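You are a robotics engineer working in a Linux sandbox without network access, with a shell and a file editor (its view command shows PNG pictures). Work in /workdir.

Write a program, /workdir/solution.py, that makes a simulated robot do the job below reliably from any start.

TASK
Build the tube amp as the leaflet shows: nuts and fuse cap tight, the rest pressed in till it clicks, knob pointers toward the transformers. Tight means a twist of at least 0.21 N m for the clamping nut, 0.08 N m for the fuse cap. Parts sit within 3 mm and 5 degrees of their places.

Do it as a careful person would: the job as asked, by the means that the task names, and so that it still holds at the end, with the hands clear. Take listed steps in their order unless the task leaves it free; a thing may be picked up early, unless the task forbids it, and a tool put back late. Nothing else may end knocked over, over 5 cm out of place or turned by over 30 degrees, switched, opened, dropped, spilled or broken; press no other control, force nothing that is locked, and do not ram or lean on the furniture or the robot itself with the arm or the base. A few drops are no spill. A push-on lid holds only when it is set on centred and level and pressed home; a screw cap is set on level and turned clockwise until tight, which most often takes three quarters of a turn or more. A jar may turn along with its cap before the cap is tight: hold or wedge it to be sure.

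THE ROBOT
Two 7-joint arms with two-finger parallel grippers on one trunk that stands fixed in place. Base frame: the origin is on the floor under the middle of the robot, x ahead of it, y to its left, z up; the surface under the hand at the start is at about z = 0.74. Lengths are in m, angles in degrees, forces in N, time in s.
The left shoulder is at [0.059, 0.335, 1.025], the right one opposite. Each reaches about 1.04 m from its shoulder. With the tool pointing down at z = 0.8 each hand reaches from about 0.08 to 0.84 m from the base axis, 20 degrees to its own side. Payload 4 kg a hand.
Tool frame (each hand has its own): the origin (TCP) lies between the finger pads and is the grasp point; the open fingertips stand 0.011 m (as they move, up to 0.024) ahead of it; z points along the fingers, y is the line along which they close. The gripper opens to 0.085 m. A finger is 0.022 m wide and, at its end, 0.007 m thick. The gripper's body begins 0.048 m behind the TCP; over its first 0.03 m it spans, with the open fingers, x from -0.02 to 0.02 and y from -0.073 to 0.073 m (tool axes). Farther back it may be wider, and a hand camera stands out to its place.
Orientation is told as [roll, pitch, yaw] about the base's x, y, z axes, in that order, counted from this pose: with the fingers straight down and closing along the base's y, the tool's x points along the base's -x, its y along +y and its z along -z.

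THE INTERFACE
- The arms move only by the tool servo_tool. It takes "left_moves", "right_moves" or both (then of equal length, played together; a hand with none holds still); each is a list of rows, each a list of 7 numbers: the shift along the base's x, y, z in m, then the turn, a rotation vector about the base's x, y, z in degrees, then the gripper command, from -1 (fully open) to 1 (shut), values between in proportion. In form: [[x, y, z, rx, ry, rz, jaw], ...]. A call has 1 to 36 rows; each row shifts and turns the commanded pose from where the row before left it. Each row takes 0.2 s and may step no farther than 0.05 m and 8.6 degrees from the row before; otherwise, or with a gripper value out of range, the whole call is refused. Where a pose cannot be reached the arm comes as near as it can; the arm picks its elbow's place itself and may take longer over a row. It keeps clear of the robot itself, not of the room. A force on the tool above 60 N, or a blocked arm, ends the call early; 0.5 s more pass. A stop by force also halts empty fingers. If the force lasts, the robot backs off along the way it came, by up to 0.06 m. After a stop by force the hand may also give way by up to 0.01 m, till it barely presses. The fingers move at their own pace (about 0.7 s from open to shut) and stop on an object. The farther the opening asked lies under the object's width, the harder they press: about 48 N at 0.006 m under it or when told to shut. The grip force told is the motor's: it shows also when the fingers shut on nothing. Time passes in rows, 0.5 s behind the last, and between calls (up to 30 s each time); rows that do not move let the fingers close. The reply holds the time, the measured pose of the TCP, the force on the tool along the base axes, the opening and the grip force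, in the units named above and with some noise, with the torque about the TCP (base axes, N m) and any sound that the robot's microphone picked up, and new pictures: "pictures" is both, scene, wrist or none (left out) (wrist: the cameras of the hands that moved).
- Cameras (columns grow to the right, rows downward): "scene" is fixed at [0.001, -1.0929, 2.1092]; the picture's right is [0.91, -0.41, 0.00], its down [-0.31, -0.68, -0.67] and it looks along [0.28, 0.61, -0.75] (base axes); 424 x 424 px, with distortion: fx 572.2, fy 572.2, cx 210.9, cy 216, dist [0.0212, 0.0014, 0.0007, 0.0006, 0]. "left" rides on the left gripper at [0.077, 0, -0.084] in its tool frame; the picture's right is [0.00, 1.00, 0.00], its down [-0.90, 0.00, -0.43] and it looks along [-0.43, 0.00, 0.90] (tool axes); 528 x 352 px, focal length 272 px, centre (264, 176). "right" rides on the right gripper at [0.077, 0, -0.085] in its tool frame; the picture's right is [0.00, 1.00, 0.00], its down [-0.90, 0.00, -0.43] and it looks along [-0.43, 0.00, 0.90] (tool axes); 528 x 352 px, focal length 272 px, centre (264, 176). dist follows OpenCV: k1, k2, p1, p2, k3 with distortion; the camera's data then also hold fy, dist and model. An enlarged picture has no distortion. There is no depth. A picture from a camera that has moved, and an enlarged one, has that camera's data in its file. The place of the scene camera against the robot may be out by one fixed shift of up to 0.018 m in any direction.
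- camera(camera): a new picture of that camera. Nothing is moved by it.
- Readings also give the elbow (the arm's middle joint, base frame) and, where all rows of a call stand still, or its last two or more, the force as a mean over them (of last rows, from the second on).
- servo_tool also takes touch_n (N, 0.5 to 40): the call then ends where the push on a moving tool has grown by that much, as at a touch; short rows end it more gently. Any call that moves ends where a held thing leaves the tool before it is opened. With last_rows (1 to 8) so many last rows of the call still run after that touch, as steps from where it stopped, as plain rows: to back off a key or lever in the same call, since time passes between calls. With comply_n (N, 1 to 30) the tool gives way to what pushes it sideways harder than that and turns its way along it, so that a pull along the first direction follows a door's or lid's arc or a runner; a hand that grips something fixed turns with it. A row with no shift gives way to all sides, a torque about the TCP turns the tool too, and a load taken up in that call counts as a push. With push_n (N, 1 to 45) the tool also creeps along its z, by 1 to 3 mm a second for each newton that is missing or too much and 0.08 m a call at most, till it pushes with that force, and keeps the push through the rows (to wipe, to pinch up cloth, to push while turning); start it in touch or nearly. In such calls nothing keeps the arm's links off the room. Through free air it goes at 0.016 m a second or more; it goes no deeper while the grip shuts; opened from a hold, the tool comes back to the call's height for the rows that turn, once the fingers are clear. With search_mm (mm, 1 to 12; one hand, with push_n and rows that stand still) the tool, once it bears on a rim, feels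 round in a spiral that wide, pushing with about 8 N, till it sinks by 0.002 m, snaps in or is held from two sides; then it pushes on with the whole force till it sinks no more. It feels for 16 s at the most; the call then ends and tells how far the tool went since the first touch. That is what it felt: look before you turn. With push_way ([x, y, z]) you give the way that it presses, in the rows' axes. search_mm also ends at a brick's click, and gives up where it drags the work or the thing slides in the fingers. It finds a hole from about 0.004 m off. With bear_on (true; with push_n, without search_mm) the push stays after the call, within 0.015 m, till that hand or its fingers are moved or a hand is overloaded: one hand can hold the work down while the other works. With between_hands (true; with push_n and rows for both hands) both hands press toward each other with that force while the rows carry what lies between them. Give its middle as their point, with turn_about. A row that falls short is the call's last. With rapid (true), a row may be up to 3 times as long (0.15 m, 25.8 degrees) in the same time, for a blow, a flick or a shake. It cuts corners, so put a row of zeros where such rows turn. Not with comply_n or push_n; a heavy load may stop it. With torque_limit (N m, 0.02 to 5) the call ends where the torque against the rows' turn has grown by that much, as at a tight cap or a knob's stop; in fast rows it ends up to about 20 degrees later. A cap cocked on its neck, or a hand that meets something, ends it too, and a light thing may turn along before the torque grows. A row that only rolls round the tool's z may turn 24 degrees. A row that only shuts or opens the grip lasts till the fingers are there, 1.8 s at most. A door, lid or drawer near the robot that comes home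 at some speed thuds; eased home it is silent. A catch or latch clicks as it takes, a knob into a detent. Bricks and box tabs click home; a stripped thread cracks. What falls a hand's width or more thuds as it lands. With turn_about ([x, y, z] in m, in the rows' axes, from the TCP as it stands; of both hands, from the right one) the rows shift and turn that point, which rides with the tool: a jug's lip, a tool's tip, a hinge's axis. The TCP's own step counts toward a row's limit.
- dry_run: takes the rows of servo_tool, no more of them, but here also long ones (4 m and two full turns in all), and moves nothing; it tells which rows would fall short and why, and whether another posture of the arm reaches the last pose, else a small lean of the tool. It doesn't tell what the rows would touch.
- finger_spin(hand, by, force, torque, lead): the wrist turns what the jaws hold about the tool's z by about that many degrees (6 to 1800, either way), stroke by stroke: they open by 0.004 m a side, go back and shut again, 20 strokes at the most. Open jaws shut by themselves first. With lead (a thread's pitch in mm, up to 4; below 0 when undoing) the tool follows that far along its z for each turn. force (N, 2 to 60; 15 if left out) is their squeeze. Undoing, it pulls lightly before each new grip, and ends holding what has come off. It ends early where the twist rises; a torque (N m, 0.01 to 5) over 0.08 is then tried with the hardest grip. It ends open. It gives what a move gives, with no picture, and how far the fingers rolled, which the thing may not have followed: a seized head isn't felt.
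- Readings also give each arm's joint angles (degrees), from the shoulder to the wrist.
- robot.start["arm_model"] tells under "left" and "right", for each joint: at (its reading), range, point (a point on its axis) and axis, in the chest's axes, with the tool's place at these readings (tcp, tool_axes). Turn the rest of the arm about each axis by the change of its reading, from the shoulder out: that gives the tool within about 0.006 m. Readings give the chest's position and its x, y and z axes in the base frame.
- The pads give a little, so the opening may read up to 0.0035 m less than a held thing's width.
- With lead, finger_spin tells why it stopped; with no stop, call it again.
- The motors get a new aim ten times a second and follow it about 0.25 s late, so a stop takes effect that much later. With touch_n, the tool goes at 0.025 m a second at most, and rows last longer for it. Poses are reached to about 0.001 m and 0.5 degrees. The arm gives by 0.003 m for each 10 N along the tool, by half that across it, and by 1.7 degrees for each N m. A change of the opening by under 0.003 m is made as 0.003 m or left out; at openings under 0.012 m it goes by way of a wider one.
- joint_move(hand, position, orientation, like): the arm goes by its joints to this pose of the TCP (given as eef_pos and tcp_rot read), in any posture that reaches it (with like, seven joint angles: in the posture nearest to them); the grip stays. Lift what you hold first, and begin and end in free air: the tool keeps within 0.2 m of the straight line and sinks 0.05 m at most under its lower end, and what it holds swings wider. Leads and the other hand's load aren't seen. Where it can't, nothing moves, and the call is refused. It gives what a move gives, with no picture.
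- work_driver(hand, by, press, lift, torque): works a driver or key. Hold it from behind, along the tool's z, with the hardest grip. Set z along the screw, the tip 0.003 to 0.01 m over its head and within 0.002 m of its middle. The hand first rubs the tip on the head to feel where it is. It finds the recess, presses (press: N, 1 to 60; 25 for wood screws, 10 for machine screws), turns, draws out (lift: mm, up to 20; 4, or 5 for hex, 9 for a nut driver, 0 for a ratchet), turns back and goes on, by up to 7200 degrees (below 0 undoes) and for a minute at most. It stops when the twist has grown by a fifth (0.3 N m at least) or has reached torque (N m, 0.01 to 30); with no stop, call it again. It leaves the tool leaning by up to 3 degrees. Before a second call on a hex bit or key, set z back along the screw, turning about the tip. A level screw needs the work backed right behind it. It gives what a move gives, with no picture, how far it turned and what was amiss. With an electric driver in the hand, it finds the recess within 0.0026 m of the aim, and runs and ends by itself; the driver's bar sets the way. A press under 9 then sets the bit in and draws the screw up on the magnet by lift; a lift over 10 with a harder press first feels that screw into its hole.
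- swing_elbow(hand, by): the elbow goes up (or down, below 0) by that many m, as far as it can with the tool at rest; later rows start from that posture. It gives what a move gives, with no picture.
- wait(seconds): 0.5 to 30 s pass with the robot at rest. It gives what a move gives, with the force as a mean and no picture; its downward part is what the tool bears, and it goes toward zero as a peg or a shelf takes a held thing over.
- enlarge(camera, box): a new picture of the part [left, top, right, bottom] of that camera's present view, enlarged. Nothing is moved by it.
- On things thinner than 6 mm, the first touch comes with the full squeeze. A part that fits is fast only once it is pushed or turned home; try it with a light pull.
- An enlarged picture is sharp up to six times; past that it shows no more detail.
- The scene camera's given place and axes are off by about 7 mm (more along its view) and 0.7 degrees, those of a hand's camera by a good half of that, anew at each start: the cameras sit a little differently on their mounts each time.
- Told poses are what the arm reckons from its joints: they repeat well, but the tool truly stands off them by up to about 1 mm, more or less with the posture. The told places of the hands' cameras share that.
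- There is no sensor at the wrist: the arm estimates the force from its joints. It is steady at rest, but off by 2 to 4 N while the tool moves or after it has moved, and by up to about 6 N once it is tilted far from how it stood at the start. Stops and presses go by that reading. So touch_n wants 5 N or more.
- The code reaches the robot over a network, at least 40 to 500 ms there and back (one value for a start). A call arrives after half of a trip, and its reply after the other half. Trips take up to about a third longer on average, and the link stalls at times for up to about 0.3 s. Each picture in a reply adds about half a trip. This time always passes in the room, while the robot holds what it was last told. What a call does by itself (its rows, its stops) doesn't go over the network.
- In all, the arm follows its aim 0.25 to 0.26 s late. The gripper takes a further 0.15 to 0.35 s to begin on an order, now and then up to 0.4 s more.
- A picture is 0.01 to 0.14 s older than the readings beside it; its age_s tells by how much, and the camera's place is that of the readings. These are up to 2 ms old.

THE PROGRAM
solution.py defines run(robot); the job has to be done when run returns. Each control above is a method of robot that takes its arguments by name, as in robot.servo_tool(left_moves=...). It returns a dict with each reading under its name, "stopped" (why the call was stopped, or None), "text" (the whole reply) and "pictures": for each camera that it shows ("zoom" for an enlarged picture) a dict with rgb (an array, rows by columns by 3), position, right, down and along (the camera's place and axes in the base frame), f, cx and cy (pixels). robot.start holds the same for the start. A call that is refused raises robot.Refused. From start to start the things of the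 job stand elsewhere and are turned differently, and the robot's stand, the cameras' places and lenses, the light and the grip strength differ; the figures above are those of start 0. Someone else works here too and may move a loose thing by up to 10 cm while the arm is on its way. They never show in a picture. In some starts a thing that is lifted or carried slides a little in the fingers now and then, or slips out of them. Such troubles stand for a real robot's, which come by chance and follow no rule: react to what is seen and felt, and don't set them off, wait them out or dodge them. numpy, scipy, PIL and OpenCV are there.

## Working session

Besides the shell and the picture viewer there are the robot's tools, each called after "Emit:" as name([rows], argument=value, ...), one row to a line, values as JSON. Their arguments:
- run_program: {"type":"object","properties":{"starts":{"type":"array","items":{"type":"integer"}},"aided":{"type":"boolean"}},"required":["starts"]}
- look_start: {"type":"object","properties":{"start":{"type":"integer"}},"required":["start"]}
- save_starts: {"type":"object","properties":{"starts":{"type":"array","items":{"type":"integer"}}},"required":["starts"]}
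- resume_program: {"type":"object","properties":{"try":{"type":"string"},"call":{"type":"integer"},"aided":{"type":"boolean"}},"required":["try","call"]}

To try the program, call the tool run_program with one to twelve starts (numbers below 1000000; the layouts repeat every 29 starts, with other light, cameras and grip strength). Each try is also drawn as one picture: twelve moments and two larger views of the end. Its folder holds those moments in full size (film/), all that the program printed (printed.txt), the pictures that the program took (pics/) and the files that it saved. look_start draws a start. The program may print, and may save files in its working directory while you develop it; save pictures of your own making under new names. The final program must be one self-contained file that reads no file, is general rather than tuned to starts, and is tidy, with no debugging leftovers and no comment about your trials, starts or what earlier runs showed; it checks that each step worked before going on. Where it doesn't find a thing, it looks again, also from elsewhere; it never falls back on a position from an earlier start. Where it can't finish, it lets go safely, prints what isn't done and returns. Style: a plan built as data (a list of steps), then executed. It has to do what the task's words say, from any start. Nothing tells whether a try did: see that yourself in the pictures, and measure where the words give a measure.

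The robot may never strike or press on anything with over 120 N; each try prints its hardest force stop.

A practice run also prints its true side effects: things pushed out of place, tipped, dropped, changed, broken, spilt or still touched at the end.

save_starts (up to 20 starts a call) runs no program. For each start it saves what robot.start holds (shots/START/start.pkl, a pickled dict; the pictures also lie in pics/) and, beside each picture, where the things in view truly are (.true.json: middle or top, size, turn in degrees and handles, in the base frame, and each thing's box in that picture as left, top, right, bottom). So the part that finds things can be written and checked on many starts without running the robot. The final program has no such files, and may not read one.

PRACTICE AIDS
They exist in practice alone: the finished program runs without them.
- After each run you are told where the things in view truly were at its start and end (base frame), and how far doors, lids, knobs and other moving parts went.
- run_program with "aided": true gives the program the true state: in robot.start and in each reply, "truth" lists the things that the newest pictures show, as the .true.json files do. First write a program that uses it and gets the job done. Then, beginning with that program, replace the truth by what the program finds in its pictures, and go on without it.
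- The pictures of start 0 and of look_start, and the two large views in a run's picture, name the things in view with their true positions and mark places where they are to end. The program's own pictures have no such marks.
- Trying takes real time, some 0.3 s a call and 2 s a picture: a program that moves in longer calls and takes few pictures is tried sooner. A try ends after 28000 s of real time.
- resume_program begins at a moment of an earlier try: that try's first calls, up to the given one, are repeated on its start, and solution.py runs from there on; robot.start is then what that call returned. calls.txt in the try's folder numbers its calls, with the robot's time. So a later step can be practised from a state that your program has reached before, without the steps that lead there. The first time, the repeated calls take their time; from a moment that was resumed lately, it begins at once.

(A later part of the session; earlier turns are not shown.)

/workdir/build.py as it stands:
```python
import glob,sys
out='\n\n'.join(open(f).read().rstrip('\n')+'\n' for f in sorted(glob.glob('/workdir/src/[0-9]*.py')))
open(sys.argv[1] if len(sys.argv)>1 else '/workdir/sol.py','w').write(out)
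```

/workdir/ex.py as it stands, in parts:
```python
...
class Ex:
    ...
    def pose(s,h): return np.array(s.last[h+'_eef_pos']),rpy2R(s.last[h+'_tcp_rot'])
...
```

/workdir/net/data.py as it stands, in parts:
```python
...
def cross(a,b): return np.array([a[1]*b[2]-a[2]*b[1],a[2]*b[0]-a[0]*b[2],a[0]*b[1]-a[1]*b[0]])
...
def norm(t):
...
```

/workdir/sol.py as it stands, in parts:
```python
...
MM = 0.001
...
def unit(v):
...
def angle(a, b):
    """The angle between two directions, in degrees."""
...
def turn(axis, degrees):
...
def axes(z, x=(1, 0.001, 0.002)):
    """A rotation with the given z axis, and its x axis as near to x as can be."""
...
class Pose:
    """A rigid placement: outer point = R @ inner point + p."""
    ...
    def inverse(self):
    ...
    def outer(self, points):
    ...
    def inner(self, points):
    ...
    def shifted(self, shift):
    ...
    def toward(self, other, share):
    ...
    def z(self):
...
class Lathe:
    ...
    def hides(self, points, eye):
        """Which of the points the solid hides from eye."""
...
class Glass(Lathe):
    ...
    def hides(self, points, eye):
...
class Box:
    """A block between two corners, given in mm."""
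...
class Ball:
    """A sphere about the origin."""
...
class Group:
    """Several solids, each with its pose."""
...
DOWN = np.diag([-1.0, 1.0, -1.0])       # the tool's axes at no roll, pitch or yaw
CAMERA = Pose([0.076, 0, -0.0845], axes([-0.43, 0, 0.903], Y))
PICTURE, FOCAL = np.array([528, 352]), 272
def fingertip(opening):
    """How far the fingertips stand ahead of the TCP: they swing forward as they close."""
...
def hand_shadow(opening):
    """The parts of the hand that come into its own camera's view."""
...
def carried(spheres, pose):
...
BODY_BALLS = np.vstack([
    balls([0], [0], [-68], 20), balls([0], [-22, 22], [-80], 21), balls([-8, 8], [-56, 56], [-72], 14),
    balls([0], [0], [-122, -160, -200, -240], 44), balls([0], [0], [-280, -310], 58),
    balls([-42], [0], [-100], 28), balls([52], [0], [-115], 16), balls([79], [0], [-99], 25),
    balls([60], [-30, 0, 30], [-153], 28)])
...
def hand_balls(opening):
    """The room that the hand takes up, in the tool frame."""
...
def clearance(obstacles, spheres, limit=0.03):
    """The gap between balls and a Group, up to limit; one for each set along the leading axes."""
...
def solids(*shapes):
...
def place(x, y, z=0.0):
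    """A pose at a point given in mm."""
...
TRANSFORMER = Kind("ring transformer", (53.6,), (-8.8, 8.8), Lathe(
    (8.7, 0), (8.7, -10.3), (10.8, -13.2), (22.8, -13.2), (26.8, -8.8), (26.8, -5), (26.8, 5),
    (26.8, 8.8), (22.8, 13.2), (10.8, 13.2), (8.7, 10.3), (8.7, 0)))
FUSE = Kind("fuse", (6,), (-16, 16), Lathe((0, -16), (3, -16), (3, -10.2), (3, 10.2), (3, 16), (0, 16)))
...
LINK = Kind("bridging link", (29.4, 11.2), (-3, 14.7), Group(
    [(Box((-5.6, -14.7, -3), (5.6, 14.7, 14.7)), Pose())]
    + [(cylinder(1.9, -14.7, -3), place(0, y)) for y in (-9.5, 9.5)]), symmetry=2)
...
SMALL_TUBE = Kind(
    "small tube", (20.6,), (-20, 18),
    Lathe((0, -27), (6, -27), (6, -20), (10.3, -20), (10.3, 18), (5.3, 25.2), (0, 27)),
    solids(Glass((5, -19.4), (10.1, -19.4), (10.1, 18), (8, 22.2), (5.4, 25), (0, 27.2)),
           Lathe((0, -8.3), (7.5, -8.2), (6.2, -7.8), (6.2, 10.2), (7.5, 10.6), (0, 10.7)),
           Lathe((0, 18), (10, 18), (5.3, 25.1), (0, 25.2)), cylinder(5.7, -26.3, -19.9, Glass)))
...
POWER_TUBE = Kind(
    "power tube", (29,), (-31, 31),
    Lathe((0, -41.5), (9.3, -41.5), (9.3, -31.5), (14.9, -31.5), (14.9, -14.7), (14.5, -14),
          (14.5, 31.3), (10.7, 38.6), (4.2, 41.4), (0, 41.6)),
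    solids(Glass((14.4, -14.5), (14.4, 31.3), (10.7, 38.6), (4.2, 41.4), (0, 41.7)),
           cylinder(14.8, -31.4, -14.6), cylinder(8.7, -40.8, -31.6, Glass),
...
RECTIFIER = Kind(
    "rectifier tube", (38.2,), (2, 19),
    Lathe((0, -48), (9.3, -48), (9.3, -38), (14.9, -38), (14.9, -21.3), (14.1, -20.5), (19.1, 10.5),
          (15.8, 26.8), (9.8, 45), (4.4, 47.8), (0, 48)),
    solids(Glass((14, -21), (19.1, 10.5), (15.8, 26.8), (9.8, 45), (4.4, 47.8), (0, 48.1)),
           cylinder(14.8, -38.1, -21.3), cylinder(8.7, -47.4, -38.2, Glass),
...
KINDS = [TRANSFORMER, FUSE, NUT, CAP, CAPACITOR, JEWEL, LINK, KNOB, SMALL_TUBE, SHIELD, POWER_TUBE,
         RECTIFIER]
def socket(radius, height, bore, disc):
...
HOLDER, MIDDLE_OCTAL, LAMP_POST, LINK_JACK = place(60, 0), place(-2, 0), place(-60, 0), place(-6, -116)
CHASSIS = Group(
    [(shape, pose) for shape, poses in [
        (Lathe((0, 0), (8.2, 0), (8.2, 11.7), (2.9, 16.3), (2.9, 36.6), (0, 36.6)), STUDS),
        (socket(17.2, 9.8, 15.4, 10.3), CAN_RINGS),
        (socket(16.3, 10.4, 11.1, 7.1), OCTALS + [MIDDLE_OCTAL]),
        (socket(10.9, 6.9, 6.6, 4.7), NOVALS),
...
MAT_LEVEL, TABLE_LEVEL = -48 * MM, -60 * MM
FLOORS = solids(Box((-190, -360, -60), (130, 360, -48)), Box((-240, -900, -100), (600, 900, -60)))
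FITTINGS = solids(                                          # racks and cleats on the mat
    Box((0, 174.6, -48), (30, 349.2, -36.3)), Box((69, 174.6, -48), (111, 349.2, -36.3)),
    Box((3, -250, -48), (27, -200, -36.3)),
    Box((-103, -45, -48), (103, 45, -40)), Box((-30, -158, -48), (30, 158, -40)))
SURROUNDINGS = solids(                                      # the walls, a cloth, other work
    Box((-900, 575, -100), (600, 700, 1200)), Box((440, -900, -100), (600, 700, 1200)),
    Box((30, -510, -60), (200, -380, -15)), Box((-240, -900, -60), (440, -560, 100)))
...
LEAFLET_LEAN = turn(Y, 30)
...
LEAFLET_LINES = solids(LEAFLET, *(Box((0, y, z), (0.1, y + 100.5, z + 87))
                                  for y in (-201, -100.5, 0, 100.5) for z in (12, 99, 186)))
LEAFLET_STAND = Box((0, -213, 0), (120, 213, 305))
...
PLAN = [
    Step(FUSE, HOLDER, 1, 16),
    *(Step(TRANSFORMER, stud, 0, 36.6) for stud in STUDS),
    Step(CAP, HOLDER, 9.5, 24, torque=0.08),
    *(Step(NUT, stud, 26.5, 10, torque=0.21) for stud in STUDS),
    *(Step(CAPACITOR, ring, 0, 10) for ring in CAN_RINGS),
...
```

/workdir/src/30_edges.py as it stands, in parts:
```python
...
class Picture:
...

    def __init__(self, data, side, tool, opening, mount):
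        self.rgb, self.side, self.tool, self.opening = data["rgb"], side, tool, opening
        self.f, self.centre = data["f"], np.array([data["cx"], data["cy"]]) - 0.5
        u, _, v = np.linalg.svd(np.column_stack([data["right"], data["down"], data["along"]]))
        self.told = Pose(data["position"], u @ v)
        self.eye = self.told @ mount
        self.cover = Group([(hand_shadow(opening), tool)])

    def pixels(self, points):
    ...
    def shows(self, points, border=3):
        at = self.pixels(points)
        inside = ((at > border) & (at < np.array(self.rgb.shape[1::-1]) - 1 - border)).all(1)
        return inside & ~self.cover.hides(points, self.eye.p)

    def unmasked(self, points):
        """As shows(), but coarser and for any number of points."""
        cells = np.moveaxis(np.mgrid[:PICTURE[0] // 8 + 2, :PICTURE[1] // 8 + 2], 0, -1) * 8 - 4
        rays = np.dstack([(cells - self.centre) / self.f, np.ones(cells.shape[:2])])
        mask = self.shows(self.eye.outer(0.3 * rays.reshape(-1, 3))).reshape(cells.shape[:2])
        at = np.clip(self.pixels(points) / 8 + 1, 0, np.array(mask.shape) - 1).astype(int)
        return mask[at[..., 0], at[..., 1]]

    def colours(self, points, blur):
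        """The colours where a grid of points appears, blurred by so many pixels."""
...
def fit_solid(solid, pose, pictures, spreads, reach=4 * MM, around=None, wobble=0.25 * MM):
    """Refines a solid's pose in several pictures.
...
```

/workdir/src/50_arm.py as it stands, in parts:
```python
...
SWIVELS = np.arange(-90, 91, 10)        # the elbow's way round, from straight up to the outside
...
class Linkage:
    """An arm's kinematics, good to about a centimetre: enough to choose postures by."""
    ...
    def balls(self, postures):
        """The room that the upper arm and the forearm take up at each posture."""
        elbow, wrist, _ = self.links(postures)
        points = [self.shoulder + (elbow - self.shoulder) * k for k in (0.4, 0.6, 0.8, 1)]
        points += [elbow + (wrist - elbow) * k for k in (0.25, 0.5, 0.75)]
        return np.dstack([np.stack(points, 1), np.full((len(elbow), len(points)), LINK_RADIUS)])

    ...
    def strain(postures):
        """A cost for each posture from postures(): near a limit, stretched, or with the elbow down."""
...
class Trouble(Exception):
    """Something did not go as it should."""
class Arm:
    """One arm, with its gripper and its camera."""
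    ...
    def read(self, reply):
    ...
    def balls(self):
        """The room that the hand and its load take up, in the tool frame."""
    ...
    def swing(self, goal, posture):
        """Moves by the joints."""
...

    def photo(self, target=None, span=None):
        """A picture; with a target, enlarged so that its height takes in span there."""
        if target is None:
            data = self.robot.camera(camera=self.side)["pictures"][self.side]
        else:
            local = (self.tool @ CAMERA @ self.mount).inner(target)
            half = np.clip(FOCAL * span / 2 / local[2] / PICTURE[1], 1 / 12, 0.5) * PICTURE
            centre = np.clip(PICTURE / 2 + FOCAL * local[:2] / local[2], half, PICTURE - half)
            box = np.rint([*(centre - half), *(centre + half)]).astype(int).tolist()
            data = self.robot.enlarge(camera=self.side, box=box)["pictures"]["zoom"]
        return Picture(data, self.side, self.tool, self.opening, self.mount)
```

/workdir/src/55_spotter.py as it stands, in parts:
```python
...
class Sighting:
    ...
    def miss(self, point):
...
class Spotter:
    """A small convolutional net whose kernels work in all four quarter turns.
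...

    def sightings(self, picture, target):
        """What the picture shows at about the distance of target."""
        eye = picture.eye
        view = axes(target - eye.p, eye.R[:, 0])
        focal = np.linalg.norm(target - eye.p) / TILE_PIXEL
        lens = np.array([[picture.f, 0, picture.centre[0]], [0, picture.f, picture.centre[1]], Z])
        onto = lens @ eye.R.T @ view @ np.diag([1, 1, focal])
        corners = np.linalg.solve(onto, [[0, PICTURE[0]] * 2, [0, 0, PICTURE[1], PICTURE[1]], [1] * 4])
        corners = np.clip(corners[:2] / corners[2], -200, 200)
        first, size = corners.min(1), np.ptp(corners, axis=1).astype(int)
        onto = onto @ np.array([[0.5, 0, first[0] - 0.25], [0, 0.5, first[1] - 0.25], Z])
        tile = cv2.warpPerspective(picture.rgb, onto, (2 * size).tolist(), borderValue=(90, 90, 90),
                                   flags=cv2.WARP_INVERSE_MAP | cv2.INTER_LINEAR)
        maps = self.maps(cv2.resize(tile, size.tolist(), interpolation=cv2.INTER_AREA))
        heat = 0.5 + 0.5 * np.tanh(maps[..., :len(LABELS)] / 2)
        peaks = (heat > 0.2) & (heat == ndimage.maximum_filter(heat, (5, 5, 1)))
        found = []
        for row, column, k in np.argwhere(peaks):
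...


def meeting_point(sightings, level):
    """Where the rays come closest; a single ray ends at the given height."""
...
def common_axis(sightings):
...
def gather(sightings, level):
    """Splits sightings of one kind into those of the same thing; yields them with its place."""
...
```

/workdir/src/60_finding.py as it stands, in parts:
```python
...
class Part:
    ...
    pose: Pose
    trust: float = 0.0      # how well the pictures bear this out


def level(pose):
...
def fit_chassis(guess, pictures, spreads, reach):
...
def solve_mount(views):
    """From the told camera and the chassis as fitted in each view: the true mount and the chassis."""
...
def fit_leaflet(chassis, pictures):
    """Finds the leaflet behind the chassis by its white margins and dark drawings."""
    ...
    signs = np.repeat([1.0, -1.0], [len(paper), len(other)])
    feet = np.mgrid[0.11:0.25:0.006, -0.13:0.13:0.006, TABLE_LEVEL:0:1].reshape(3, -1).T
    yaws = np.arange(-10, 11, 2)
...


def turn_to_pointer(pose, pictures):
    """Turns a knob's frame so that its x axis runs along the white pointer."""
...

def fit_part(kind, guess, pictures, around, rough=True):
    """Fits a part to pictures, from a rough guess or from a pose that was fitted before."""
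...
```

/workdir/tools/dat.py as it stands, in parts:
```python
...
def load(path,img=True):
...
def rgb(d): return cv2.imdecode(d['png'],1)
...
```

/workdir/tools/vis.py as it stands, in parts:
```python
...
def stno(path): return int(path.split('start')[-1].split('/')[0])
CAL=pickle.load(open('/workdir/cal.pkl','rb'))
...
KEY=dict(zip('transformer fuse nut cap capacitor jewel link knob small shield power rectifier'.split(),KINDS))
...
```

View /workdir/pics/lf.png

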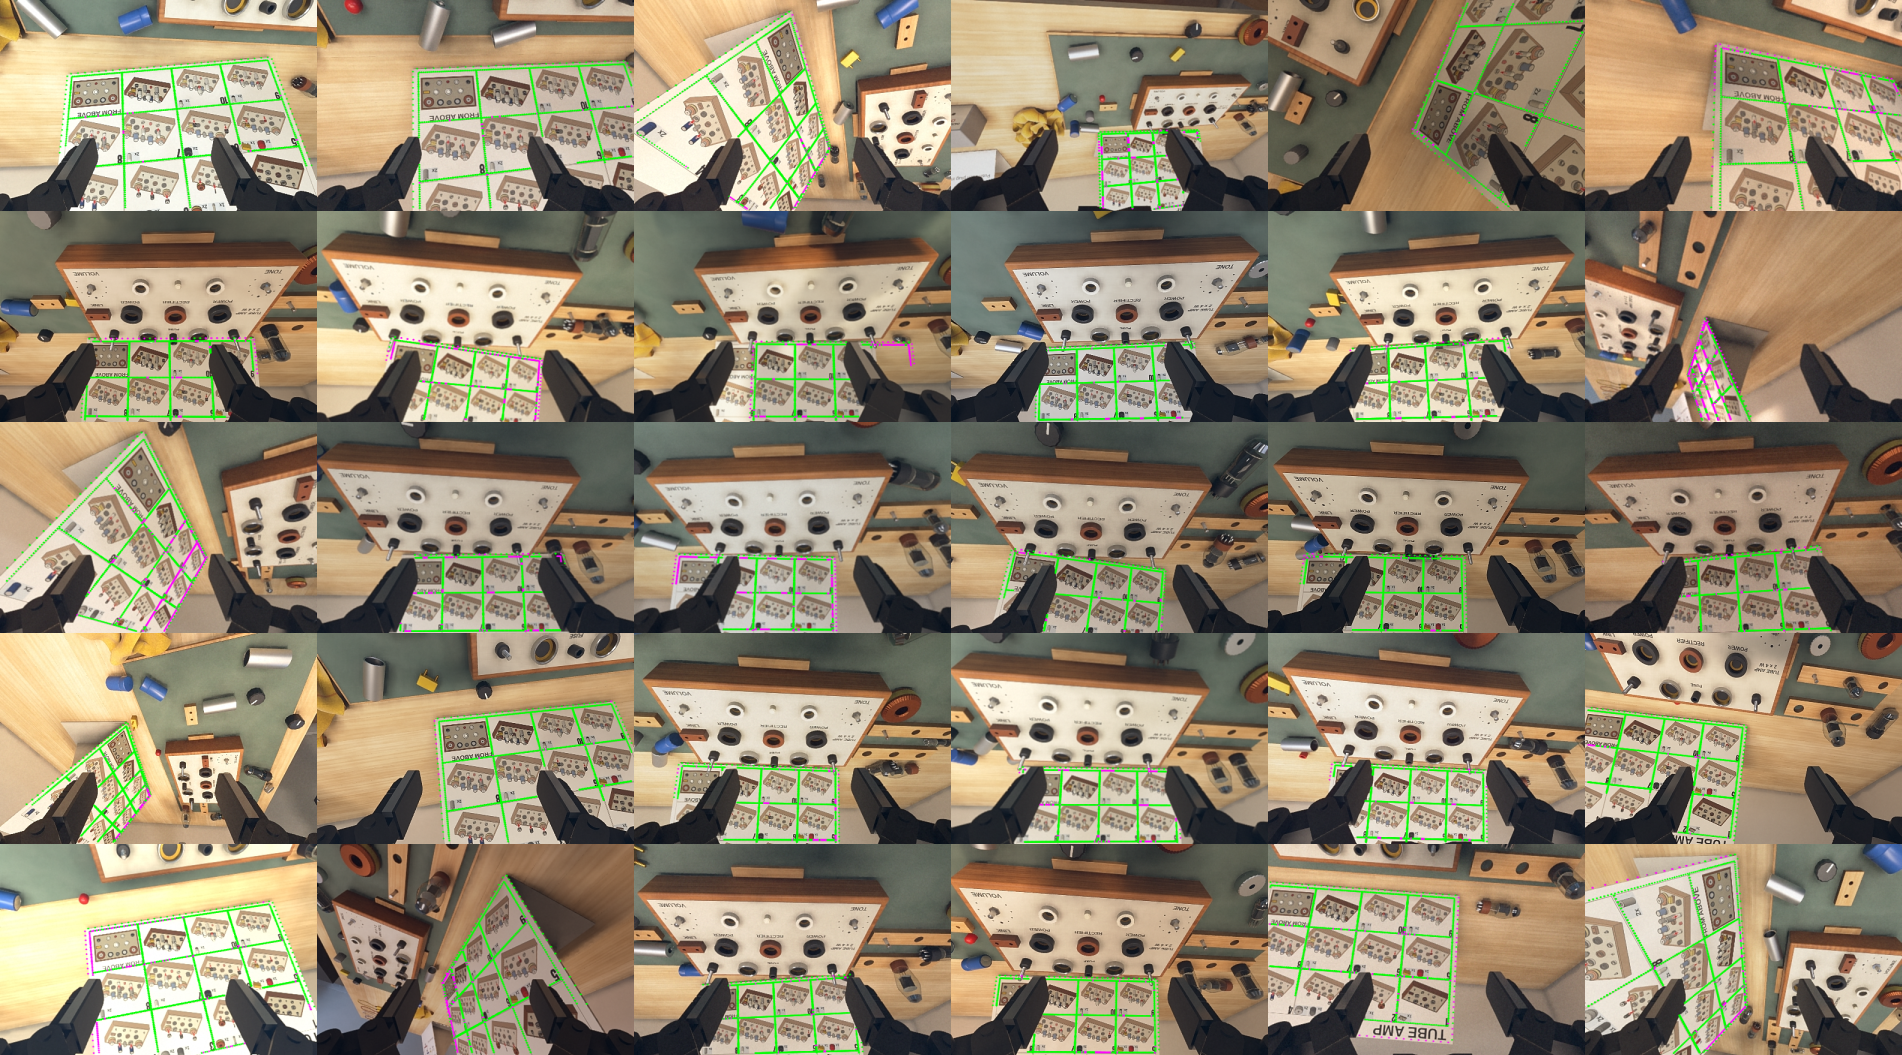

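```bash
cd /workdir; python3 - <<'E'
p='/workdir/src/60_finding.py';s=open(p).read()
a=s.index("    feet = np.mgrid");b=s.index("def turn_to_pointer")
s=s[:a]+'''    feet = np.mgrid[0.13:0.23:0.006, -0.17:0.17:0.006, TABLE_LEVEL:0:1].reshape(3, -1).T
    guesses = []
    for yaw in range(-16, 17, 2):
        points = chassis.outer(feet[:, None] + marks @ turn(Z, yaw).T)
        scores = np.zeros(len(feet))
        for picture in pictures:
            white, seen = np.log(picture.colours(points, 2)[..., 2] + 30), picture.unmasked(points)
            white -= ((white * seen).sum(1) / (seen.sum(1) + 1e-6))[:, None]
            scores += np.clip(white, -0.4, 0.4) * seen @ signs
        guesses.append((scores.max(), chassis @ Pose(feet[scores.argmax()], turn(Z, yaw))))
    guesses = [pose for _, pose in sorted(guesses, key=lambda guess: -guess[0])[:3]]
    guesses += [guesses[0] @ place(0, column) for column in (-100.5, 100.5)]
    sheet, around = Group([(LEAFLET_LINES, Pose(R=LEAFLET_LEAN))]), Group([(CHASSIS, chassis)])
    fits = [fit_solid(sheet, guess, pictures, [5, 5, 0.5, 0.05, 0.05, 1.5], 8 * MM, around)
            for guess in guesses]
    return max(fits, key=lambda fit: fit.support)


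'''+s[b:]
open(p,'w').write(s)
p='/workdir/src/30_edges.py';s=open(p).read()
s=s.replace('''    def __init__(self, data, side, tool, opening, mount):
        self.rgb, self.side, self.tool, self.opening = data["rgb"], side, tool, opening
''','''    def __init__(self, data, side, tool, opening, mount, target=None):
        self.rgb, self.side, self.tool, self.opening = data["rgb"], side, tool, opening
        self.target = target
''').replace('''((at > border) & (at < np.array(self.rgb.shape[1::-1]) - 1 - border))''','((at > border) & (at < PICTURE - 1 - border))')
s=s.replace('''    def unmasked(self, points):
        """As shows(), but coarser and for any number of points."""
        cells = np.moveaxis(np.mgrid[:PICTURE[0] // 8 + 2, :PICTURE[1] // 8 + 2], 0, -1) * 8 - 4
        rays = np.dstack([(cells - self.centre) / self.f, np.ones(cells.shape[:2])])
        mask = self.shows(self.eye.outer(0.3 * rays.reshape(-1, 3))).reshape(cells.shape[:2])
        at = np.clip(self.pixels(points) / 8 + 1, 0, np.array(mask.shape) - 1).astype(int)
        return mask[at[..., 0], at[..., 1]]
''','''    @functools.cached_property
    def mask(self):
        cells = np.moveaxis(np.mgrid[:PICTURE[0] // 8 + 2, :PICTURE[1] // 8 + 2], 0, -1) * 8 - 4
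        rays = np.dstack([(cells - self.centre) / self.f, np.ones(cells.shape[:2])])
        return self.shows(self.eye.outer(0.3 * rays.reshape(-1, 3))).reshape(cells.shape[:2])

    def unmasked(self, points):
        """As shows(), but coarser, and quick for any number of points."""
        at = np.clip(self.pixels(points) / 8 + 1, 0, np.array(self.mask.shape) - 1).astype(int)
        return self.mask[at[..., 0], at[..., 1]]
''')
open(p,'w').write(s)
p='/workdir/src/50_arm.py';s=open(p).read()
s=s.replace("self.opening, self.mount)","self.opening, self.mount, target)").replace("for k in (0.25, 0.5, 0.75)]","for k in (0.25, 0.5, 0.75, 1)]")
open(p,'w').write(s)
p='/workdir/src/55_spotter.py';s=open(p).read()
s=s.replace('''    def sightings(self, picture, target):
        """What the picture shows at about the distance of target."""
        eye = picture.eye
''','''    def sightings(self, picture):
        """What the picture shows at about the distance of its target."""
        eye, target = picture.eye, picture.target
''')
open(p,'w').write(s)
E
cat > src/70_bench.py <<'E'
# ---------------------------------------------------------------- the bench, and ways through it

PARKED = np.array([0.0, -15, 0, 60, 0, 60, 0])      # the posture of the arm that is not at work
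ROBOT_STAND = solids(Box((-200, -450, -600), (130, 450, -270)), Box((-120, -70, -300), (50, 70, 800)),
                     *(Box((5, y - 55, -300), (115, y + 55, 60)) for y in (-330, 330)))


class Bench:
    """What is known of the room, with the two arms in it. One arm works at a time."""

    def __init__(self, robot):
        self.arms = [Arm(robot, "left"), Arm(robot, "right")]
        self.chest = Pose(robot.start["chest position"])
        self.active = None
        self.frame = Pose([0.45, -0.1, 0.8])        # a wary guess, till the chassis is found
        self.leaflet = None
        self.loose, self.mounted = [], []

    def other(self, arm):
        return self.arms[self.arms[0] is arm]

    def surroundings(self):
        if self.leaflet is None:
            stands = [self.frame @ place(150, y, -60) for y in (-140, 140)]
        else:
            stands = [self.leaflet]
        return Group([(FLOORS, self.frame), (SURROUNDINGS, self.frame), (ROBOT_STAND, self.chest)]
                     + [(LEAFLET_STAND, stand @ Pose(R=LEAFLET_LEAN)) for stand in stands])

    def fixtures(self):
        """The chassis with what is mounted on it, and the racks."""
        return Group([(CHASSIS, self.frame), (FITTINGS, self.frame)]
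                     + [(part.kind.body, part.pose) for part in self.mounted])

    def obstacles(self, without=None):
        """All that a hand can meet."""
        return Group([(self.surroundings(), Pose()), (self.fixtures(), Pose())]
                     + [(part.kind.body, part.pose) for part in self.loose if part is not without])

    def room(self, arm, other_posture=PARKED):
        """All that an arm's links can meet."""
        linkage, posture = self.other(arm).linkage, other_posture[None]
        hand = carried(BODY_BALLS[BODY_BALLS[:, 3] > 0.02], linkage.tools(posture)[0])
        spheres = np.vstack([linkage.balls(posture)[0], hand])
        return Group([(self.surroundings(), Pose())] + [(Ball(r), Pose(p)) for *p, r in spheres])

    @staticmethod
    def postures(arm, tools, room):
        """Postures at the first tool pose from which the others are in easy reach, with costs."""
        families = [arm.linkage.postures(tool) for tool in tools]
        if any(family is None for family in families):
            return np.zeros((0, 7)), np.zeros(0)
        costs = np.max([Linkage.strain(family) for family in families], 0)
        for tool, family in zip(tools, families):
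            spheres = arm.linkage.balls(family[:len(SWIVELS)])
            to_hand = np.linalg.norm(spheres[:, :3, :3] - tool.outer(-0.1 * Z), axis=2).min(1)
            gaps = np.tile(np.minimum(clearance(room, spheres, 0.06), to_hand - 0.15), 4)
            costs += np.where(gaps > 0.015, (0.06 - gaps) * 25, np.inf)
            change = abs(family - families[0]).max(1)
            costs += np.where(change < 50, np.maximum(change - 25, 0) / 15, np.inf)
        return families[0][costs < np.inf], costs[costs < np.inf]

    @staticmethod
    def nearest(options, start):
        """The best of those postures for an arm that comes from start, with its cost."""
        postures, costs = options
        if len(costs) == 0:
            return None, np.inf
        change = abs(postures - start)
        costs = costs + change.max(1) / 150 + change[:, :6].sum(1) / 400
        return postures[costs.argmin()], costs.min()

    def route(self, arm, start, goal, obstacles, room, error=np.zeros(3), detours=3):
        """Postures that lead from start to goal in the clear; None if none are found.

        error is how far the tool truly is from where the linkage puts it at start.
        """
        shares = np.linspace(0, 1, int(abs(goal - start).max() / 2.5) + 3)[:, None]
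        path = start + (goal - start) * shares
        tools = [tool.shifted(error * (1 - s)) for tool, s in zip(arm.linkage.tools(path), shares)]
        hand = arm.balls()
        gaps = np.minimum(clearance(obstacles, np.array([carried(hand, tool) for tool in tools])),
                          clearance(room, arm.linkage.balls(path)))
        places = np.array([tool.p for tool in tools])
        ends = [gaps[k] + 0.2 * np.linalg.norm(places - places[k], axis=1) for k in (0, -1)]
        lack = np.minimum(np.minimum(*ends), 0.025) - 2 * MM - gaps
        if lack.max() <= 0:
            bow = np.linalg.norm(places - places[0] - (places[-1] - places[0]) * shares, axis=1)
            if bow.max() < 0.14 and places[:, 2].min() > places[[0, -1], 2].min() - 0.03:
                return [goal]
            vias, detours = [path[len(path) // 2]], detours + 1
        elif detours:
            k = lack.argmax()
            away = np.clip(self.frame.p + [-0.08, 0, 0] - places[k], -0.1, 0.1) * [1, 1, 0]
            vias = [self.nearest(self.postures(arm, [tools[k].shifted(shift)], room), path[k])[0]
                    for shift in (0.08 * Z, away + 0.15 * Z)]
        else:
            return None
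        for via in vias:
            if via is None or clearance(obstacles, carried(hand, arm.linkage.tools(via[None])[0])) < 0.01:
                continue
            first = self.route(arm, start, via, obstacles, room, error, detours - 1)
            second = first and self.route(arm, via, goal, obstacles, room, detours=detours - 1)
            if second:
                return first + second
        return None

    def follow(self, arm, goal, posture):
        """Takes an arm to a posture along a clear route."""
        room = self.room(arm, self.other(arm).joints)
        obstacles = Group([(self.obstacles(), Pose())]
                          + [member for member in room.members if isinstance(member[0], Ball)])
        error = arm.tool.p - arm.linkage.tools(arm.joints[None])[0].p
        route = self.route(arm, arm.joints, posture, obstacles, room, error)
        if route is None:
            high = np.append(PARKED[:6], (arm.joints[6] + posture[6]) / 2)
            legs = [self.route(arm, arm.joints, high, obstacles, room, error),
                    self.route(arm, high, posture, obstacles, room)]
            if not all(legs):
                raise Trouble(f"no clear way for the {arm.side} arm")
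            route = legs[0] + legs[1]
        for via in route[:-1]:
            arm.swing(arm.linkage.tools(via[None])[0], via)
        arm.swing(goal, posture)

    def park(self, arm):
        if abs(arm.joints - PARKED)[[1, 3, 5]].max() > 12:
            posture = np.append(PARKED[:6], np.clip(arm.joints[6], -150, 150))
            self.follow(arm, arm.linkage.tools(posture[None])[0], posture)

    def travel(self, arm, tools, posture=None):
        """Takes an arm to the first tool pose, in a posture that serves for the others too."""
        self.park(self.other(arm))
        self.active = arm
        if posture is None:
            posture, _ = self.nearest(self.postures(arm, tools, self.room(arm)), arm.joints)
        if posture is None:
            raise Trouble(f"out of the {arm.side} arm's reach")
        self.follow(arm, tools[0], posture)
E
cat > src/75_lookout.py <<'E'
# ---------------------------------------------------------------- looking

SIGHT = unit(CAMERA.R @ [0, -0.15, 1])      # a line of sight that is well clear of the fingers
PART_LEVEL = -0.036                         # where the middle of a loose part mostly lies


def viewpoint(target, distance, yaw, pitch):
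    """The tool pose at which the camera looks at target."""
    attitude = turn(Z, yaw) @ turn(Y, pitch) @ DOWN
    return Pose(target - attitude @ (CAMERA.p + SIGHT * distance), attitude)


def likeness(eye, target, pictures):
    """How many of the pictures saw target from about the same direction as eye."""
    return sum(np.exp(-(angle(eye - target, p.eye.p - target) / 18) ** 2) for p in pictures)


class Lookout:
    """Keeps the bench's knowledge up to date with the hand cameras."""

    def __init__(self, bench):
        self.bench, self.spotter = bench, Spotter()

    def stand_by(self, target, distances, before, arms=None, shape=None):
        """Takes an arm to where its camera sees target, from another side than before."""
        bench, options = self.bench, []
        obstacles, fixtures = bench.obstacles(), bench.fixtures()
        marks = target[None] + 0.005 * Z if shape is None else shape
        for arm in arms or bench.arms:
            room = bench.room(arm)
            across = max(0, (bench.frame.p[1] - target[1]) * arm.sign - 0.03)
            start = arm.joints if arm is bench.active else PARKED
            for distance, yaw, pitch in itertools.product(distances, range(0, 360, 30), (0, -18, 25)):
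                tool = viewpoint(target, distance, yaw, pitch)
                eye = tool.outer(CAMERA.p)
                cost = 4 * likeness(eye, target, before) + 6 * fixtures.hides(marks, eye).mean()
                cost += 15 * (distance - distances[0]) + 15 * across + (arm is not bench.active)
                options.append((cost, arm, tool, room, start))
        ranked = []
        for cost, arm, tool, room, start in sorted(options, key=lambda option: option[0]):
            if len(ranked) > 3 and cost > min(ranked, key=lambda option: option[0])[0]:
                break
            if clearance(obstacles, carried(arm.balls(), tool)) > 0.02:
                posture, effort = bench.nearest(bench.postures(arm, [tool], room), start)
                if posture is not None:
                    ranked.append((cost + effort, arm, tool, posture))
        if not ranked:
            raise Trouble("no place to look from")
        _, arm, tool, posture = min(ranked, key=lambda option: option[0])
        bench.travel(arm, [tool], posture)
        arm.rest()
        return arm

    def spot_chassis(self, arm):
        """Looks for the chassis from where the arm stands; its pose, or None."""
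        for x, y in itertools.product((0.46, 0.6), (0, -0.13, 0.13)):
            target = np.array([x, y, self.bench.frame.p[2]])
            if not arm.sees(target):
                continue
            for sighting in self.spotter.sightings(arm.photo(target, 0.2)):
                if sighting.label is not MIDDLE_OCTAL:
                    continue
                middle = meeting_point([sighting], target[2] + 5 * MM) - 5 * MM * Z
                pictures = [arm.photo(), arm.photo(middle, 0.2)]
                guess = Pose(middle, axes(Z, common_axis([sighting]))) @ MIDDLE_OCTAL.inverse()
                fits = [fit_chassis(guess @ Pose(R=turn(Z, yaw)), pictures, [5, 5, 5, 0.5, 0.5, 4], 0.012)
                        for yaw in (-12, -6, 0, 6, 12)]
                best = max(fits, key=lambda fit: fit.support)
                if best.support > 0.35:
                    return level(best.pose)
        return None

    def find_chassis(self):
        bench, before = self.bench, []
        frame = self.spot_chassis(bench.arms[0]) or self.spot_chassis(bench.arms[1])
        while frame is None and len(before) < 5:
            arm = self.stand_by(np.array([0.52, 0, 0.8]), [0.36], before, bench.arms[1:])
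            before.append(arm.photo())
            frame = self.spot_chassis(arm)
        if frame is None:
            raise Trouble("the chassis is not to be seen")
        bench.frame = frame

    def calibrate(self, arm):
        """Finds how the arm's camera sits, from views of the chassis in several attitudes."""
        bench, views = self.bench, []
        for yaw, pitch in ((10, -20), (90, 30), (180, 35), (190, -10), (265, 25), (50, 0), (140, 0)):
            if len(views) == 5:
                break
            try:
                bench.travel(arm, [viewpoint(bench.frame.p, 0.27, yaw * arm.sign, pitch)])
            except Trouble:
                continue
            arm.rest()
            pictures = [arm.photo(), arm.photo(bench.frame.p, 0.19)]
            fit = fit_chassis(bench.frame, pictures, [5, 5, 5, 0.5, 0.5, 1], 0.01)
            if fit.support > 0.4:
                views.append((pictures[0].told, fit.pose))
        if len(views) < 3:
            raise Trouble(f"the {arm.side} camera cannot be calibrated")
        arm.mount, arm.chassis = solve_mount(views)
        bench.frame = arm.chassis.toward(bench.other(arm).chassis or arm.chassis, 0.5)

    def find_leaflet(self):
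        bench, pictures = self.bench, []
        for y in (-0.13, 0.13, -0.2, 0.2):
            target = bench.frame.outer([0.19, y, -0.02])
            pictures.append(self.stand_by(target, [0.36, 0.42], pictures).photo())
            fit = fit_leaflet(bench.frame, pictures) if len(pictures) % 2 == 0 else None
            if fit and fit.support > 0.35:
                bench.leaflet = fit.pose
                return

    def survey(self, targets, before=()):
        """Looks at each target from two sides and takes in what lies there."""
        bench, taken = self.bench, [[] for _ in targets]
        fixtures = bench.fixtures()
        for first, target in enumerate(targets):
            for _ in range(2):
                if len(taken[first]) >= 2:
                    break
                earlier = taken[first] + [p for p in before if np.allclose(p.target, target)]
                try:
                    arm = self.stand_by(target, [0.3, 0.36], earlier)
                except Trouble:
                    break
                eye = arm.tool.outer(CAMERA.p)
                for spot, pictures in zip(targets, taken):
                    fresh = len(pictures) < 2 and likeness(eye, spot, pictures) < 0.5
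                    open_view = angle(eye - spot, Z) < 38 and not fixtures.hides(spot[None], eye)[0]
                    if spot is target or fresh and open_view and arm.sees(spot, 0.075):
                        pictures.append(arm.photo(spot, 0.21))
        pictures = sum(taken, [])
        self.study(pictures)
        return pictures

    def survey_bench(self, before=()):
        bench = self.bench
        side = bench.active.sign
        spots = [(x, y * side, PART_LEVEL)
                 for k, y in enumerate((0.42, 0.28, 0.14, 0, -0.14, -0.28, -0.42))
                 for x in (-0.17, -0.05, 0.07, 0.18)[::(-1) ** k] if abs(x) > 0.1 or abs(y) > 0.2]
        return self.survey(list(bench.frame.outer(spots)), before)

    def study(self, pictures):
        """Brings the list of loose parts into line with these pictures."""
        bench = self.bench
        sightings = [s for picture in pictures for s in self.spotter.sightings(picture)
                     if all(s.miss(part.pose.p) > 0.01 for part in bench.mounted)]
        found = []
        for kind in KINDS:
            own = [s for s in sightings if s.label is kind]
            for same, point in gather(own, bench.frame.p[2] + PART_LEVEL):
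                part = Part(kind, Pose(point, axes(common_axis(same))), sum(s.score for s in same))
                found.append((part, same))
        fixtures, fresh = bench.fixtures(), []
        for part, same in sorted(found, key=lambda entry: -entry[0].trust):
            rivals = [new for new, _ in fresh] + (bench.loose if len(same) == 1 else [])
            if part.trust > 0.45 and not any(overlap(part, rival, same) for rival in rivals):
                fresh.append((part, same))
        kept = [old for old in bench.loose if not any(overlap(old, new) for new, _ in fresh)
                and sum(self.in_view(old, picture, fixtures) for picture in pictures) < 2]
        bench.loose = kept + [part for part, _ in fresh]
        for part, same in fresh:
            views = [s.picture for s in sorted(same, key=lambda s: -s.score)[:3]]
            fit = fit_part(part.kind, part.pose, views, self.around(part))
            part.pose, part.support, part.views = fit.pose, fit.support, views
            part.sureness = sum(s.way * s.score for s in same) @ fit.pose.z
            part.trust = min(part.trust, 1.5) * fit.support

    @staticmethod
    def in_view(part, picture, fixtures):
        point = part.pose.p[None] + 0.005 * Z
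        return picture.shows(point, 40)[0] and not fixtures.hides(point, picture.eye.p)[0]

    def around(self, part):
        """What may hide a part from a camera."""
        near = [other for other in self.bench.loose
                if other is not part and np.linalg.norm(other.pose.p - part.pose.p) < 0.1]
        return Group([(self.bench.fixtures(), Pose())] + [(o.kind.body, o.pose) for o in near])

    def inspect(self, part):
        """Takes a close look at a part; gives it as it lies now, or None if it is gone."""
        bench, pictures, arms = self.bench, [], None
        while len(pictures) < 4:
            target = part.pose.p
            shape = carried(part.kind.skin, part.pose)[:, :3]
            arm = self.stand_by(target, [0.23, 0.29], pictures, arms, shape[shape[:, 2] > target[2]])
            pictures.append(arm.photo(target, 0.13))
            arms = [arm]
            if len(pictures) < 2:
                continue
            self.study(pictures)
            near = [new for new in bench.loose if new.kind is part.kind and new.views[0] in pictures]
            if not near:
                if len(pictures) > 2:
                    break
                continue
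            part = min(near, key=lambda new: np.linalg.norm(new.pose.p - target))
            sure = part.kind is TRANSFORMER or part.kind is FUSE or part.sureness > 3
            if len(part.views) > 1 and part.support > 0.3 and (sure or len(pictures) == 4):
                return part
        bench.loose = [other for other in bench.loose if other is not part]
        return None


def overlap(part, other, sightings=()):
    """Whether two findings must be of the same thing."""
    apart = np.linalg.norm(part.pose.p - other.pose.p)
    if len(sightings) == 1:
        apart = sightings[0].miss(other.pose.p)
    return apart < (0.018 if part.kind is other.kind else 0.01)
E
python3 - <<'E'
p='/workdir/src/60_finding.py';s=open(p).read()
s=s.replace('''    trust: float = 0.0      # how well the pictures bear this out
''','''    trust: float = 0.0      # how likely it is to be there
    support: float = 0.0    # how well its outline lies on edges in the views
    sureness: float = 0.0   # the evidence that it is not the other way round
    views: list = field(default_factory=lambda: [None])
''')
open(p,'w').write(s)
p='/workdir/src/50_arm.py';s=open(p).read()
s=s.replace('''    def photo(self''','''    def sees(self, target, radius=0.0):
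        """Whether a level disc round target is in the camera's view, clear of the fingers."""
        points = self.tool.inner(target + radius * np.array([X, Y, -X, -Y]))
        local = (CAMERA @ self.mount).inner(points)
        inside = (FOCAL * abs(local[:, :2]) < PICTURE / 2 * local[:, 2:]).all()
        return inside and not hand_shadow(self.opening).hides(points, CAMERA.p).any()

    def photo(self''')
open(p,'w').write(s)
E
cat > src/80_planner.py <<'E'
# ---------------------------------------------------------------- choosing grasps

APPROACH, LIFT = 0.08, 0.07     # the straight ways to a grasp and up from it
RELEASE = 8 * MM                # how much wider than the part the fingers open to let go
LEANS = (0, 15, 30, 45, 60, 75, 90, 110, 135, 160)     # of the tool from the part's axis


def backed(tool, distance):
    return tool.shifted(-distance * tool.z)


@dataclass(eq=False)
class Hold:
    """A way to have a part in the fingers."""
    tool: Pose              # in the part's frame
    width: float
    lean: float
    cost: float


@dataclass
class Move:
    """One pick and place."""
    arm: Arm
    hold: Hold
    opening: float          # on the way to the grasp
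    posture: np.ndarray     # at the start of that way
    goal: Pose              # of the part
    cost: float
    final: bool = False


@functools.lru_cache(maxsize=None)
def pinches(kind, lean):
    """Where the pads can take a part: the height on its axis, its depth between them, a cost."""
    low, high = kind.waist
    line = np.arange(low + 0.25, high, 0.5)
    if lean == 0:
        spots = itertools.product([high], (5, 7, 9, 11, 13, 16, 20, 25))
    else:
        spots = itertools.product(np.linspace(low, high, 7)[1:-1], (0, 2, 4, 6.5, 9.5, 13))
    found = []
    for height, depth in spots:
        aside = (line - height) * np.sin(np.radians(lean))
        back = depth + (line - height) * np.cos(np.radians(lean))
        touched = (abs(aside) < 10) & (back > 1) & (back < 30)
        length = touched.sum() / 2
        if length >= 4:
            cost = (max(0, min(18, high - low) - length) / 5) ** 2 + abs(back[touched].mean() - 11) / 10
            cost += abs(line[touched].mean() - (low + high) / 2) / 30 * abs(np.sin(np.radians(lean)))
            found.append((height * MM, depth * MM, cost))
    return found


def holds(part):
    """The ways to take a part as it lies, from above or aslant."""
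    kind, up = part.kind, part.pose.R.T @ Z
    if kind is LINK:
        rolls = [(roll, kind.widths[k % 2]) for k, roll in enumerate(range(0, 360, 90))]
    else:
        rolls = [(np.degrees(np.arctan2(up[1], up[0])) + roll, kind.widths[0])
                 for roll in range(0, 360, 15)]
    for (roll, width), lean in itertools.product(rolls, {*LEANS, *(-lean for lean in LEANS)}):
        attitude = turn(Z, roll) @ turn(Y, lean) @ DOWN
        tilt, skew = angle(-attitude[:, 2], up), abs(90 - angle(attitude[:, 1], up))
        if tilt < 63 and skew < (47 if lean == 0 else 32):
            for height, depth, cost in pinches(kind, abs(lean)):
                origin = Z * height + attitude[:, 2] * (depth - fingertip(width * MM))
                cost += (tilt / 60) ** 2 + (skew / 25) ** 2 * (lean != 0)
                yield Hold(Pose(origin, attitude), width * MM, abs(lean), cost)


class Planner:
    """Finds the next move of a loose part on its way to its seat."""

    def __init__(self, bench, part, step):
        self.bench, self.part, self.step = bench, part, step
        self.fixed = Group([(bench.surroundings(), Pose()), (bench.fixtures(), Pose())])
        self.obstacles = bench.obstacles(without=part)
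        self.rooms = {arm: bench.room(arm) for arm in bench.arms}
        self.known = {}

    def cached(self, function, tool, *more):
        key = (function, np.round(tool.p, 4).tobytes(), (np.round(tool.R, 2) + 0).tobytes(), *more)
        if key not in self.known:
            self.known[key] = function(tool, *more)
        return self.known[key]

    def crowding(self, tool, width, opening):
        """A cost for how little room the hand has; it may brush a loose part, but nothing else."""
        spheres = np.array([carried(hand_balls(round(gap, 3)), tool) for gap in (width, opening)])
        if clearance(self.fixed, spheres, 2 * MM).min() < 0.7 * MM:
            return np.inf
        gap = clearance(self.obstacles, spheres[1] + [0, 0, 4 * MM, 0], 5 * MM)
        gap = min(gap, clearance(self.obstacles, spheres[1], 2 * MM) + 3 * MM)
        return ((5 * MM - gap) / (2 * MM)) ** 2 if gap > -4 * MM else np.inf

    def way_in(self, tool, width):
        """The best opening on the way to a grasp, with its cost."""
        own = carried(hand_balls(round(width + 0.01, 3)), self.part.pose.inverse() @ tool)
        if (self.part.kind.body.distance(own[:, :3]) - own[:, 3])[own[:, 3] > 7 * MM].min() < 3 * MM:
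            return np.inf, None
        options = []
        for spare, cost in ((12 * MM, 0), (6 * MM, 1.5)):
            options.append((cost + self.crowding(tool, width, width + spare), width + spare))
            if options[0][0] < 1.5:
                break
        return min(options)

    def pick_postures(self, tool, arm):
        tools = [backed(tool, APPROACH), tool, tool.shifted(LIFT * Z)]
        return self.bench.postures(arm, tools, self.rooms[arm])

    def place_postures(self, tool, arm, rise):
        tools = [tool.shifted(rise * Z), tool, backed(tool, 0.06)]
        return self.bench.postures(arm, tools, self.rooms[arm])

    def placing(self, arm, hold, goals, start, bound=np.inf):
        """The best of the goals for a held part: its cost and the part's pose."""
        best = bound, None
        for extra, goal in goals:
            if extra >= best[0]:
                continue
            tool = goal @ hold.tool
            cost = extra + self.cached(self.crowding, tool, hold.width, hold.width + RELEASE)
            if cost < best[0]:
                options = self.cached(self.place_postures, tool, arm, self.rise(goal))
                cost += self.bench.nearest(options, start)[1]
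                if cost < best[0]:
                    best = cost, goal
        return best

    def rise(self, goal):
        """How far above its goal a part is brought, so that it clears what stands around."""
        tops = [part.pose.p[2] + part.kind.top for part in self.bench.mounted]
        if goal.p[2] < self.bench.frame.p[2] + 5 * MM:
            return LIFT
        top = max(tops + [self.bench.frame.p[2] + 0.037])
        return round(top + 0.02 - goal.p[2] - self.part.kind.bottom, 3)

    def moves(self, goals_for, lean_cost):
        """The best move that takes the part to one of goals_for(hold), or None."""
        bench, best, tried = self.bench, None, 0
        ranked = sorted(((hold.cost + lean_cost(hold.lean), hold) for hold in holds(self.part)),
                        key=lambda entry: entry[0])
        for own, hold in ranked:
            bound = best.cost if best else 40
            if own > bound - 2 or best and tried > 60:
                break
            grasp = self.part.pose @ hold.tool
            crowded, opening = self.cached(self.way_in, grasp, hold.width)
            for arm in bench.arms if own + crowded < bound else []:
                start = arm.joints if arm is bench.active else PARKED
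                posture, effort = bench.nearest(self.cached(self.pick_postures, grasp, arm), start)
                cost = own + crowded + effort + 1.5 * (arm is not bench.active)
                if cost < bound:
                    tried += 1
                    rest, goal = self.placing(arm, hold, goals_for(hold), posture, bound - cost)
                    if goal:
                        best = Move(arm, hold, opening, posture, goal, cost + rest)
                        bound = best.cost
        return best

    def seats(self, hold):
        """The poses in which the part may sit in its socket."""
        kind, seat = self.part.kind, self.bench.frame @ self.step.seat
        roll = np.degrees(np.arctan2(-hold.tool.R[0, 1], hold.tool.R[1, 1]))
        spins = np.arange(0, 360, 360 / kind.symmetry) if kind.symmetry else np.arange(0, 360, 15) - roll
        return [(0, seat @ Pose(R=turn(Z, spin))) for spin in spins]

    @functools.cached_property
    def spots(self):
        """Free places on the mat, each with a cost."""
        bench, kind = self.bench, self.part.kind
        grid = bench.frame.outer(np.mgrid[-0.145:0.09:0.015, -0.31:0.32:0.015, -0.04:0:1].reshape(3, -1).T)
        things = Group([(bench.fixtures(), Pose())]
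                       + [(part.kind.body, part.pose) for part in bench.loose if part is not self.part])
        gaps = things.distance(grid, kind.body.reach + 0.035) - kind.body.reach
        costs = (0.035 - gaps) * 60 + 3 * np.linalg.norm(grid - self.part.pose.p, axis=1)
        for arm in bench.arms:
            costs += np.maximum(0.32 - np.linalg.norm((grid - arm.linkage.shoulder)[:, :2], axis=1), 0) * 40
        costs[gaps < 0.004] = np.inf
        found = []
        while len(found) < 3 and costs.min() < np.inf:
            best = grid[costs.argmin()]
            found.append((costs.min(), best + Z * (bench.frame.p[2] + MAT_LEVEL - best[2])))
            costs[np.linalg.norm(grid - best, axis=1) < 0.07] = np.inf
        return found

    def rests(self, up, hold):
        """Poses on free places of the mat, with this direction of the part's frame upward."""
        level_part = axes(up, np.cross(hold.tool.R[:, 1], up)).T
        height = -(self.part.kind.skin[:, :3] @ up).min()
        return [(cost, Pose(spot + Z * height, turn(Z, yaw) @ level_part))
                for cost, spot in self.spots for yaw in range(0, 360, 30)]

    def standing(self, hold):
        return self.rests(Z, hold)

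    def lying(self, hold):
        up = unit(np.cross(hold.tool.R[:, 1], Z))
        options = self.rests(up if up @ hold.tool.z < 0 else -up, hold)
        return [(cost + self.awkwardness(goal), goal) for cost, goal in options]

    def awkwardness(self, pose):
        """A cost for taking a lying part aslant from its top end."""
        slant = unit(pose.z + Z)
        return min(self.cached(self.slant_cost, Pose(pose.p + 0.01 * Z, axes(-slant, Z)), arm)
                   for arm in self.bench.arms)

    def slant_cost(self, tool, arm):
        efforts = self.pick_postures(tool, arm)[1]
        return self.crowding(tool, 0.03, 0.045) + min(efforts, default=np.inf)

    def next_move(self, detours):
        """Straight to the seat if that goes well; otherwise to a better pose on the mat."""
        def seat_cost(lean):
            if lean == 0:
                return 0
            return np.inf if self.step.torque or lean > 60 else 2 + 2 * (lean / 45) ** 2

        best = self.moves(self.seats, seat_cost)
        if best:
            best.final = True
        stages = [(self.standing, lambda lean: (lean / 60) ** 2 if lean <= 60 else np.inf, 6),
                  (self.lying, lambda lean: (max(abs(90 - lean) - 45, 0) / 10) ** 2, 12)]
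        for goals_for, lean_cost, penalty in stages[self.part.kind is LINK:]:
            penalty *= 1 + detours
            if best and best.cost < penalty + 3:
                break
            move = self.moves(goals_for, lean_cost)
            if move and (best is None or move.cost + penalty < best.cost):
                best = move
                best.cost += penalty
        return best
E
python3 build.py; cat > tools/plantest.py <<'E'
from vis import *
L=pickle.load(open('/workdir/labels.pkl','rb'));LEAF=pickle.load(open('/workdir/leaf.pkl','rb'))
class R: pass
def bench_of(path):
    r=R();r.start=pickle.load(open('/workdir/shots/0/start.pkl','rb'));b=Bench(r)
    b.frame=CAL[path][0];b.leaflet=LEAF[path];b.loose=[Part(KEY[o['k']],o['pose']) for o in L[path]]
    for a in b.arms: a.joints=PARKED.copy()
    return b
if __name__=='__main__':
  for path in CAL:
    if len(sys.argv)>1 and str(stno(path)) not in sys.argv[1].split(','): continue
    b=bench_of(path);out=[];t0=time.time()
    for step in PLAN:
        c=[p for p in b.loose if p.kind is step.kind];part=c[0];s=step.kind.name.split()[-1][:5] if step.kind not in(SMALL_TUBE,POWER_TUBE,RECTIFIER) else step.kind.name[:5];s+=':'
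        for k in range(4):
            m=Planner(b,part,step).next_move(k)
            if m is None: s+='NONE';break
            b.active=m.arm;m.arm.joints=m.posture
            s+=f"{m.arm.side[0]}{m.hold.lean}{'F' if m.final else 'S' if m.goal.z[2]>.9 else 'L'}{m.cost:.0f} ";part.pose=m.goal
            if m.final: break
        part.pose=b.frame@step.seat;b.loose.remove(part);b.mounted.append(part);out.append(s)
    print(stno(path),f'{time.time()-t0:.0f}s',''.join(out),flush=True)
E
cd tools; OMP_NUM_THREADS=1 OPENBLAS_NUM_THREADS=1 timeout 500 python3 plantest.py 0,1,2,3
```

```text
0 53s fuse:l0F12 trans:l15F10 trans:r0F9 cap:r0F7 nut:r45S21 l0F10 nut:r60S23 r0F9 capac:r60F15 capac:r60F13 jewel:r0F8 link:NONEknob:r0F9 knob:r0F7 small:r30F13 small:l60F17 shiel:l45F15 shiel:r45F15 power:NONEpower:l45F14 recti:l60F14 
1 52s fuse:l0F11 trans:l0F7 trans:l0F8 cap:l0F7 nut:l0F9 nut:r60S25 r0F10 capac:r45F13 capac:l30F13 jewel:r0F11 link:NONEknob:r60F19 knob:r0F8 small:l45F16 small:l60F16 shiel:l60F18 shiel:l45F14 power:l0F8 power:l60F20 recti:l60F17 
2 52s fuse:l0F11 trans:l15F11 trans:r0F10 cap:r0F8 nut:r0F11 nut:r15S17 r0F8 capac:r60F18 capac:r45F16 jewel:r0F9 link:NONEknob:r0F9 knob:r0F7 small:l60F16 small:NONEshiel:r45F17 shiel:NONEpower:l60F15 power:l45F13 recti:l0F9 
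3 40s fuse:l0F11 trans:l15F10 trans:l0F10 cap:r0F9 nut:l0F10 nut:l0F10 capac:r0F10 capac:r30F13 jewel:r0F9 link:NONEknob:r0F9 knob:r30F12 small:r30F13 small:l0F10 shiel:l30F12 shiel:r45F15 power:NONEpower:NONErecti:l0F9 
```

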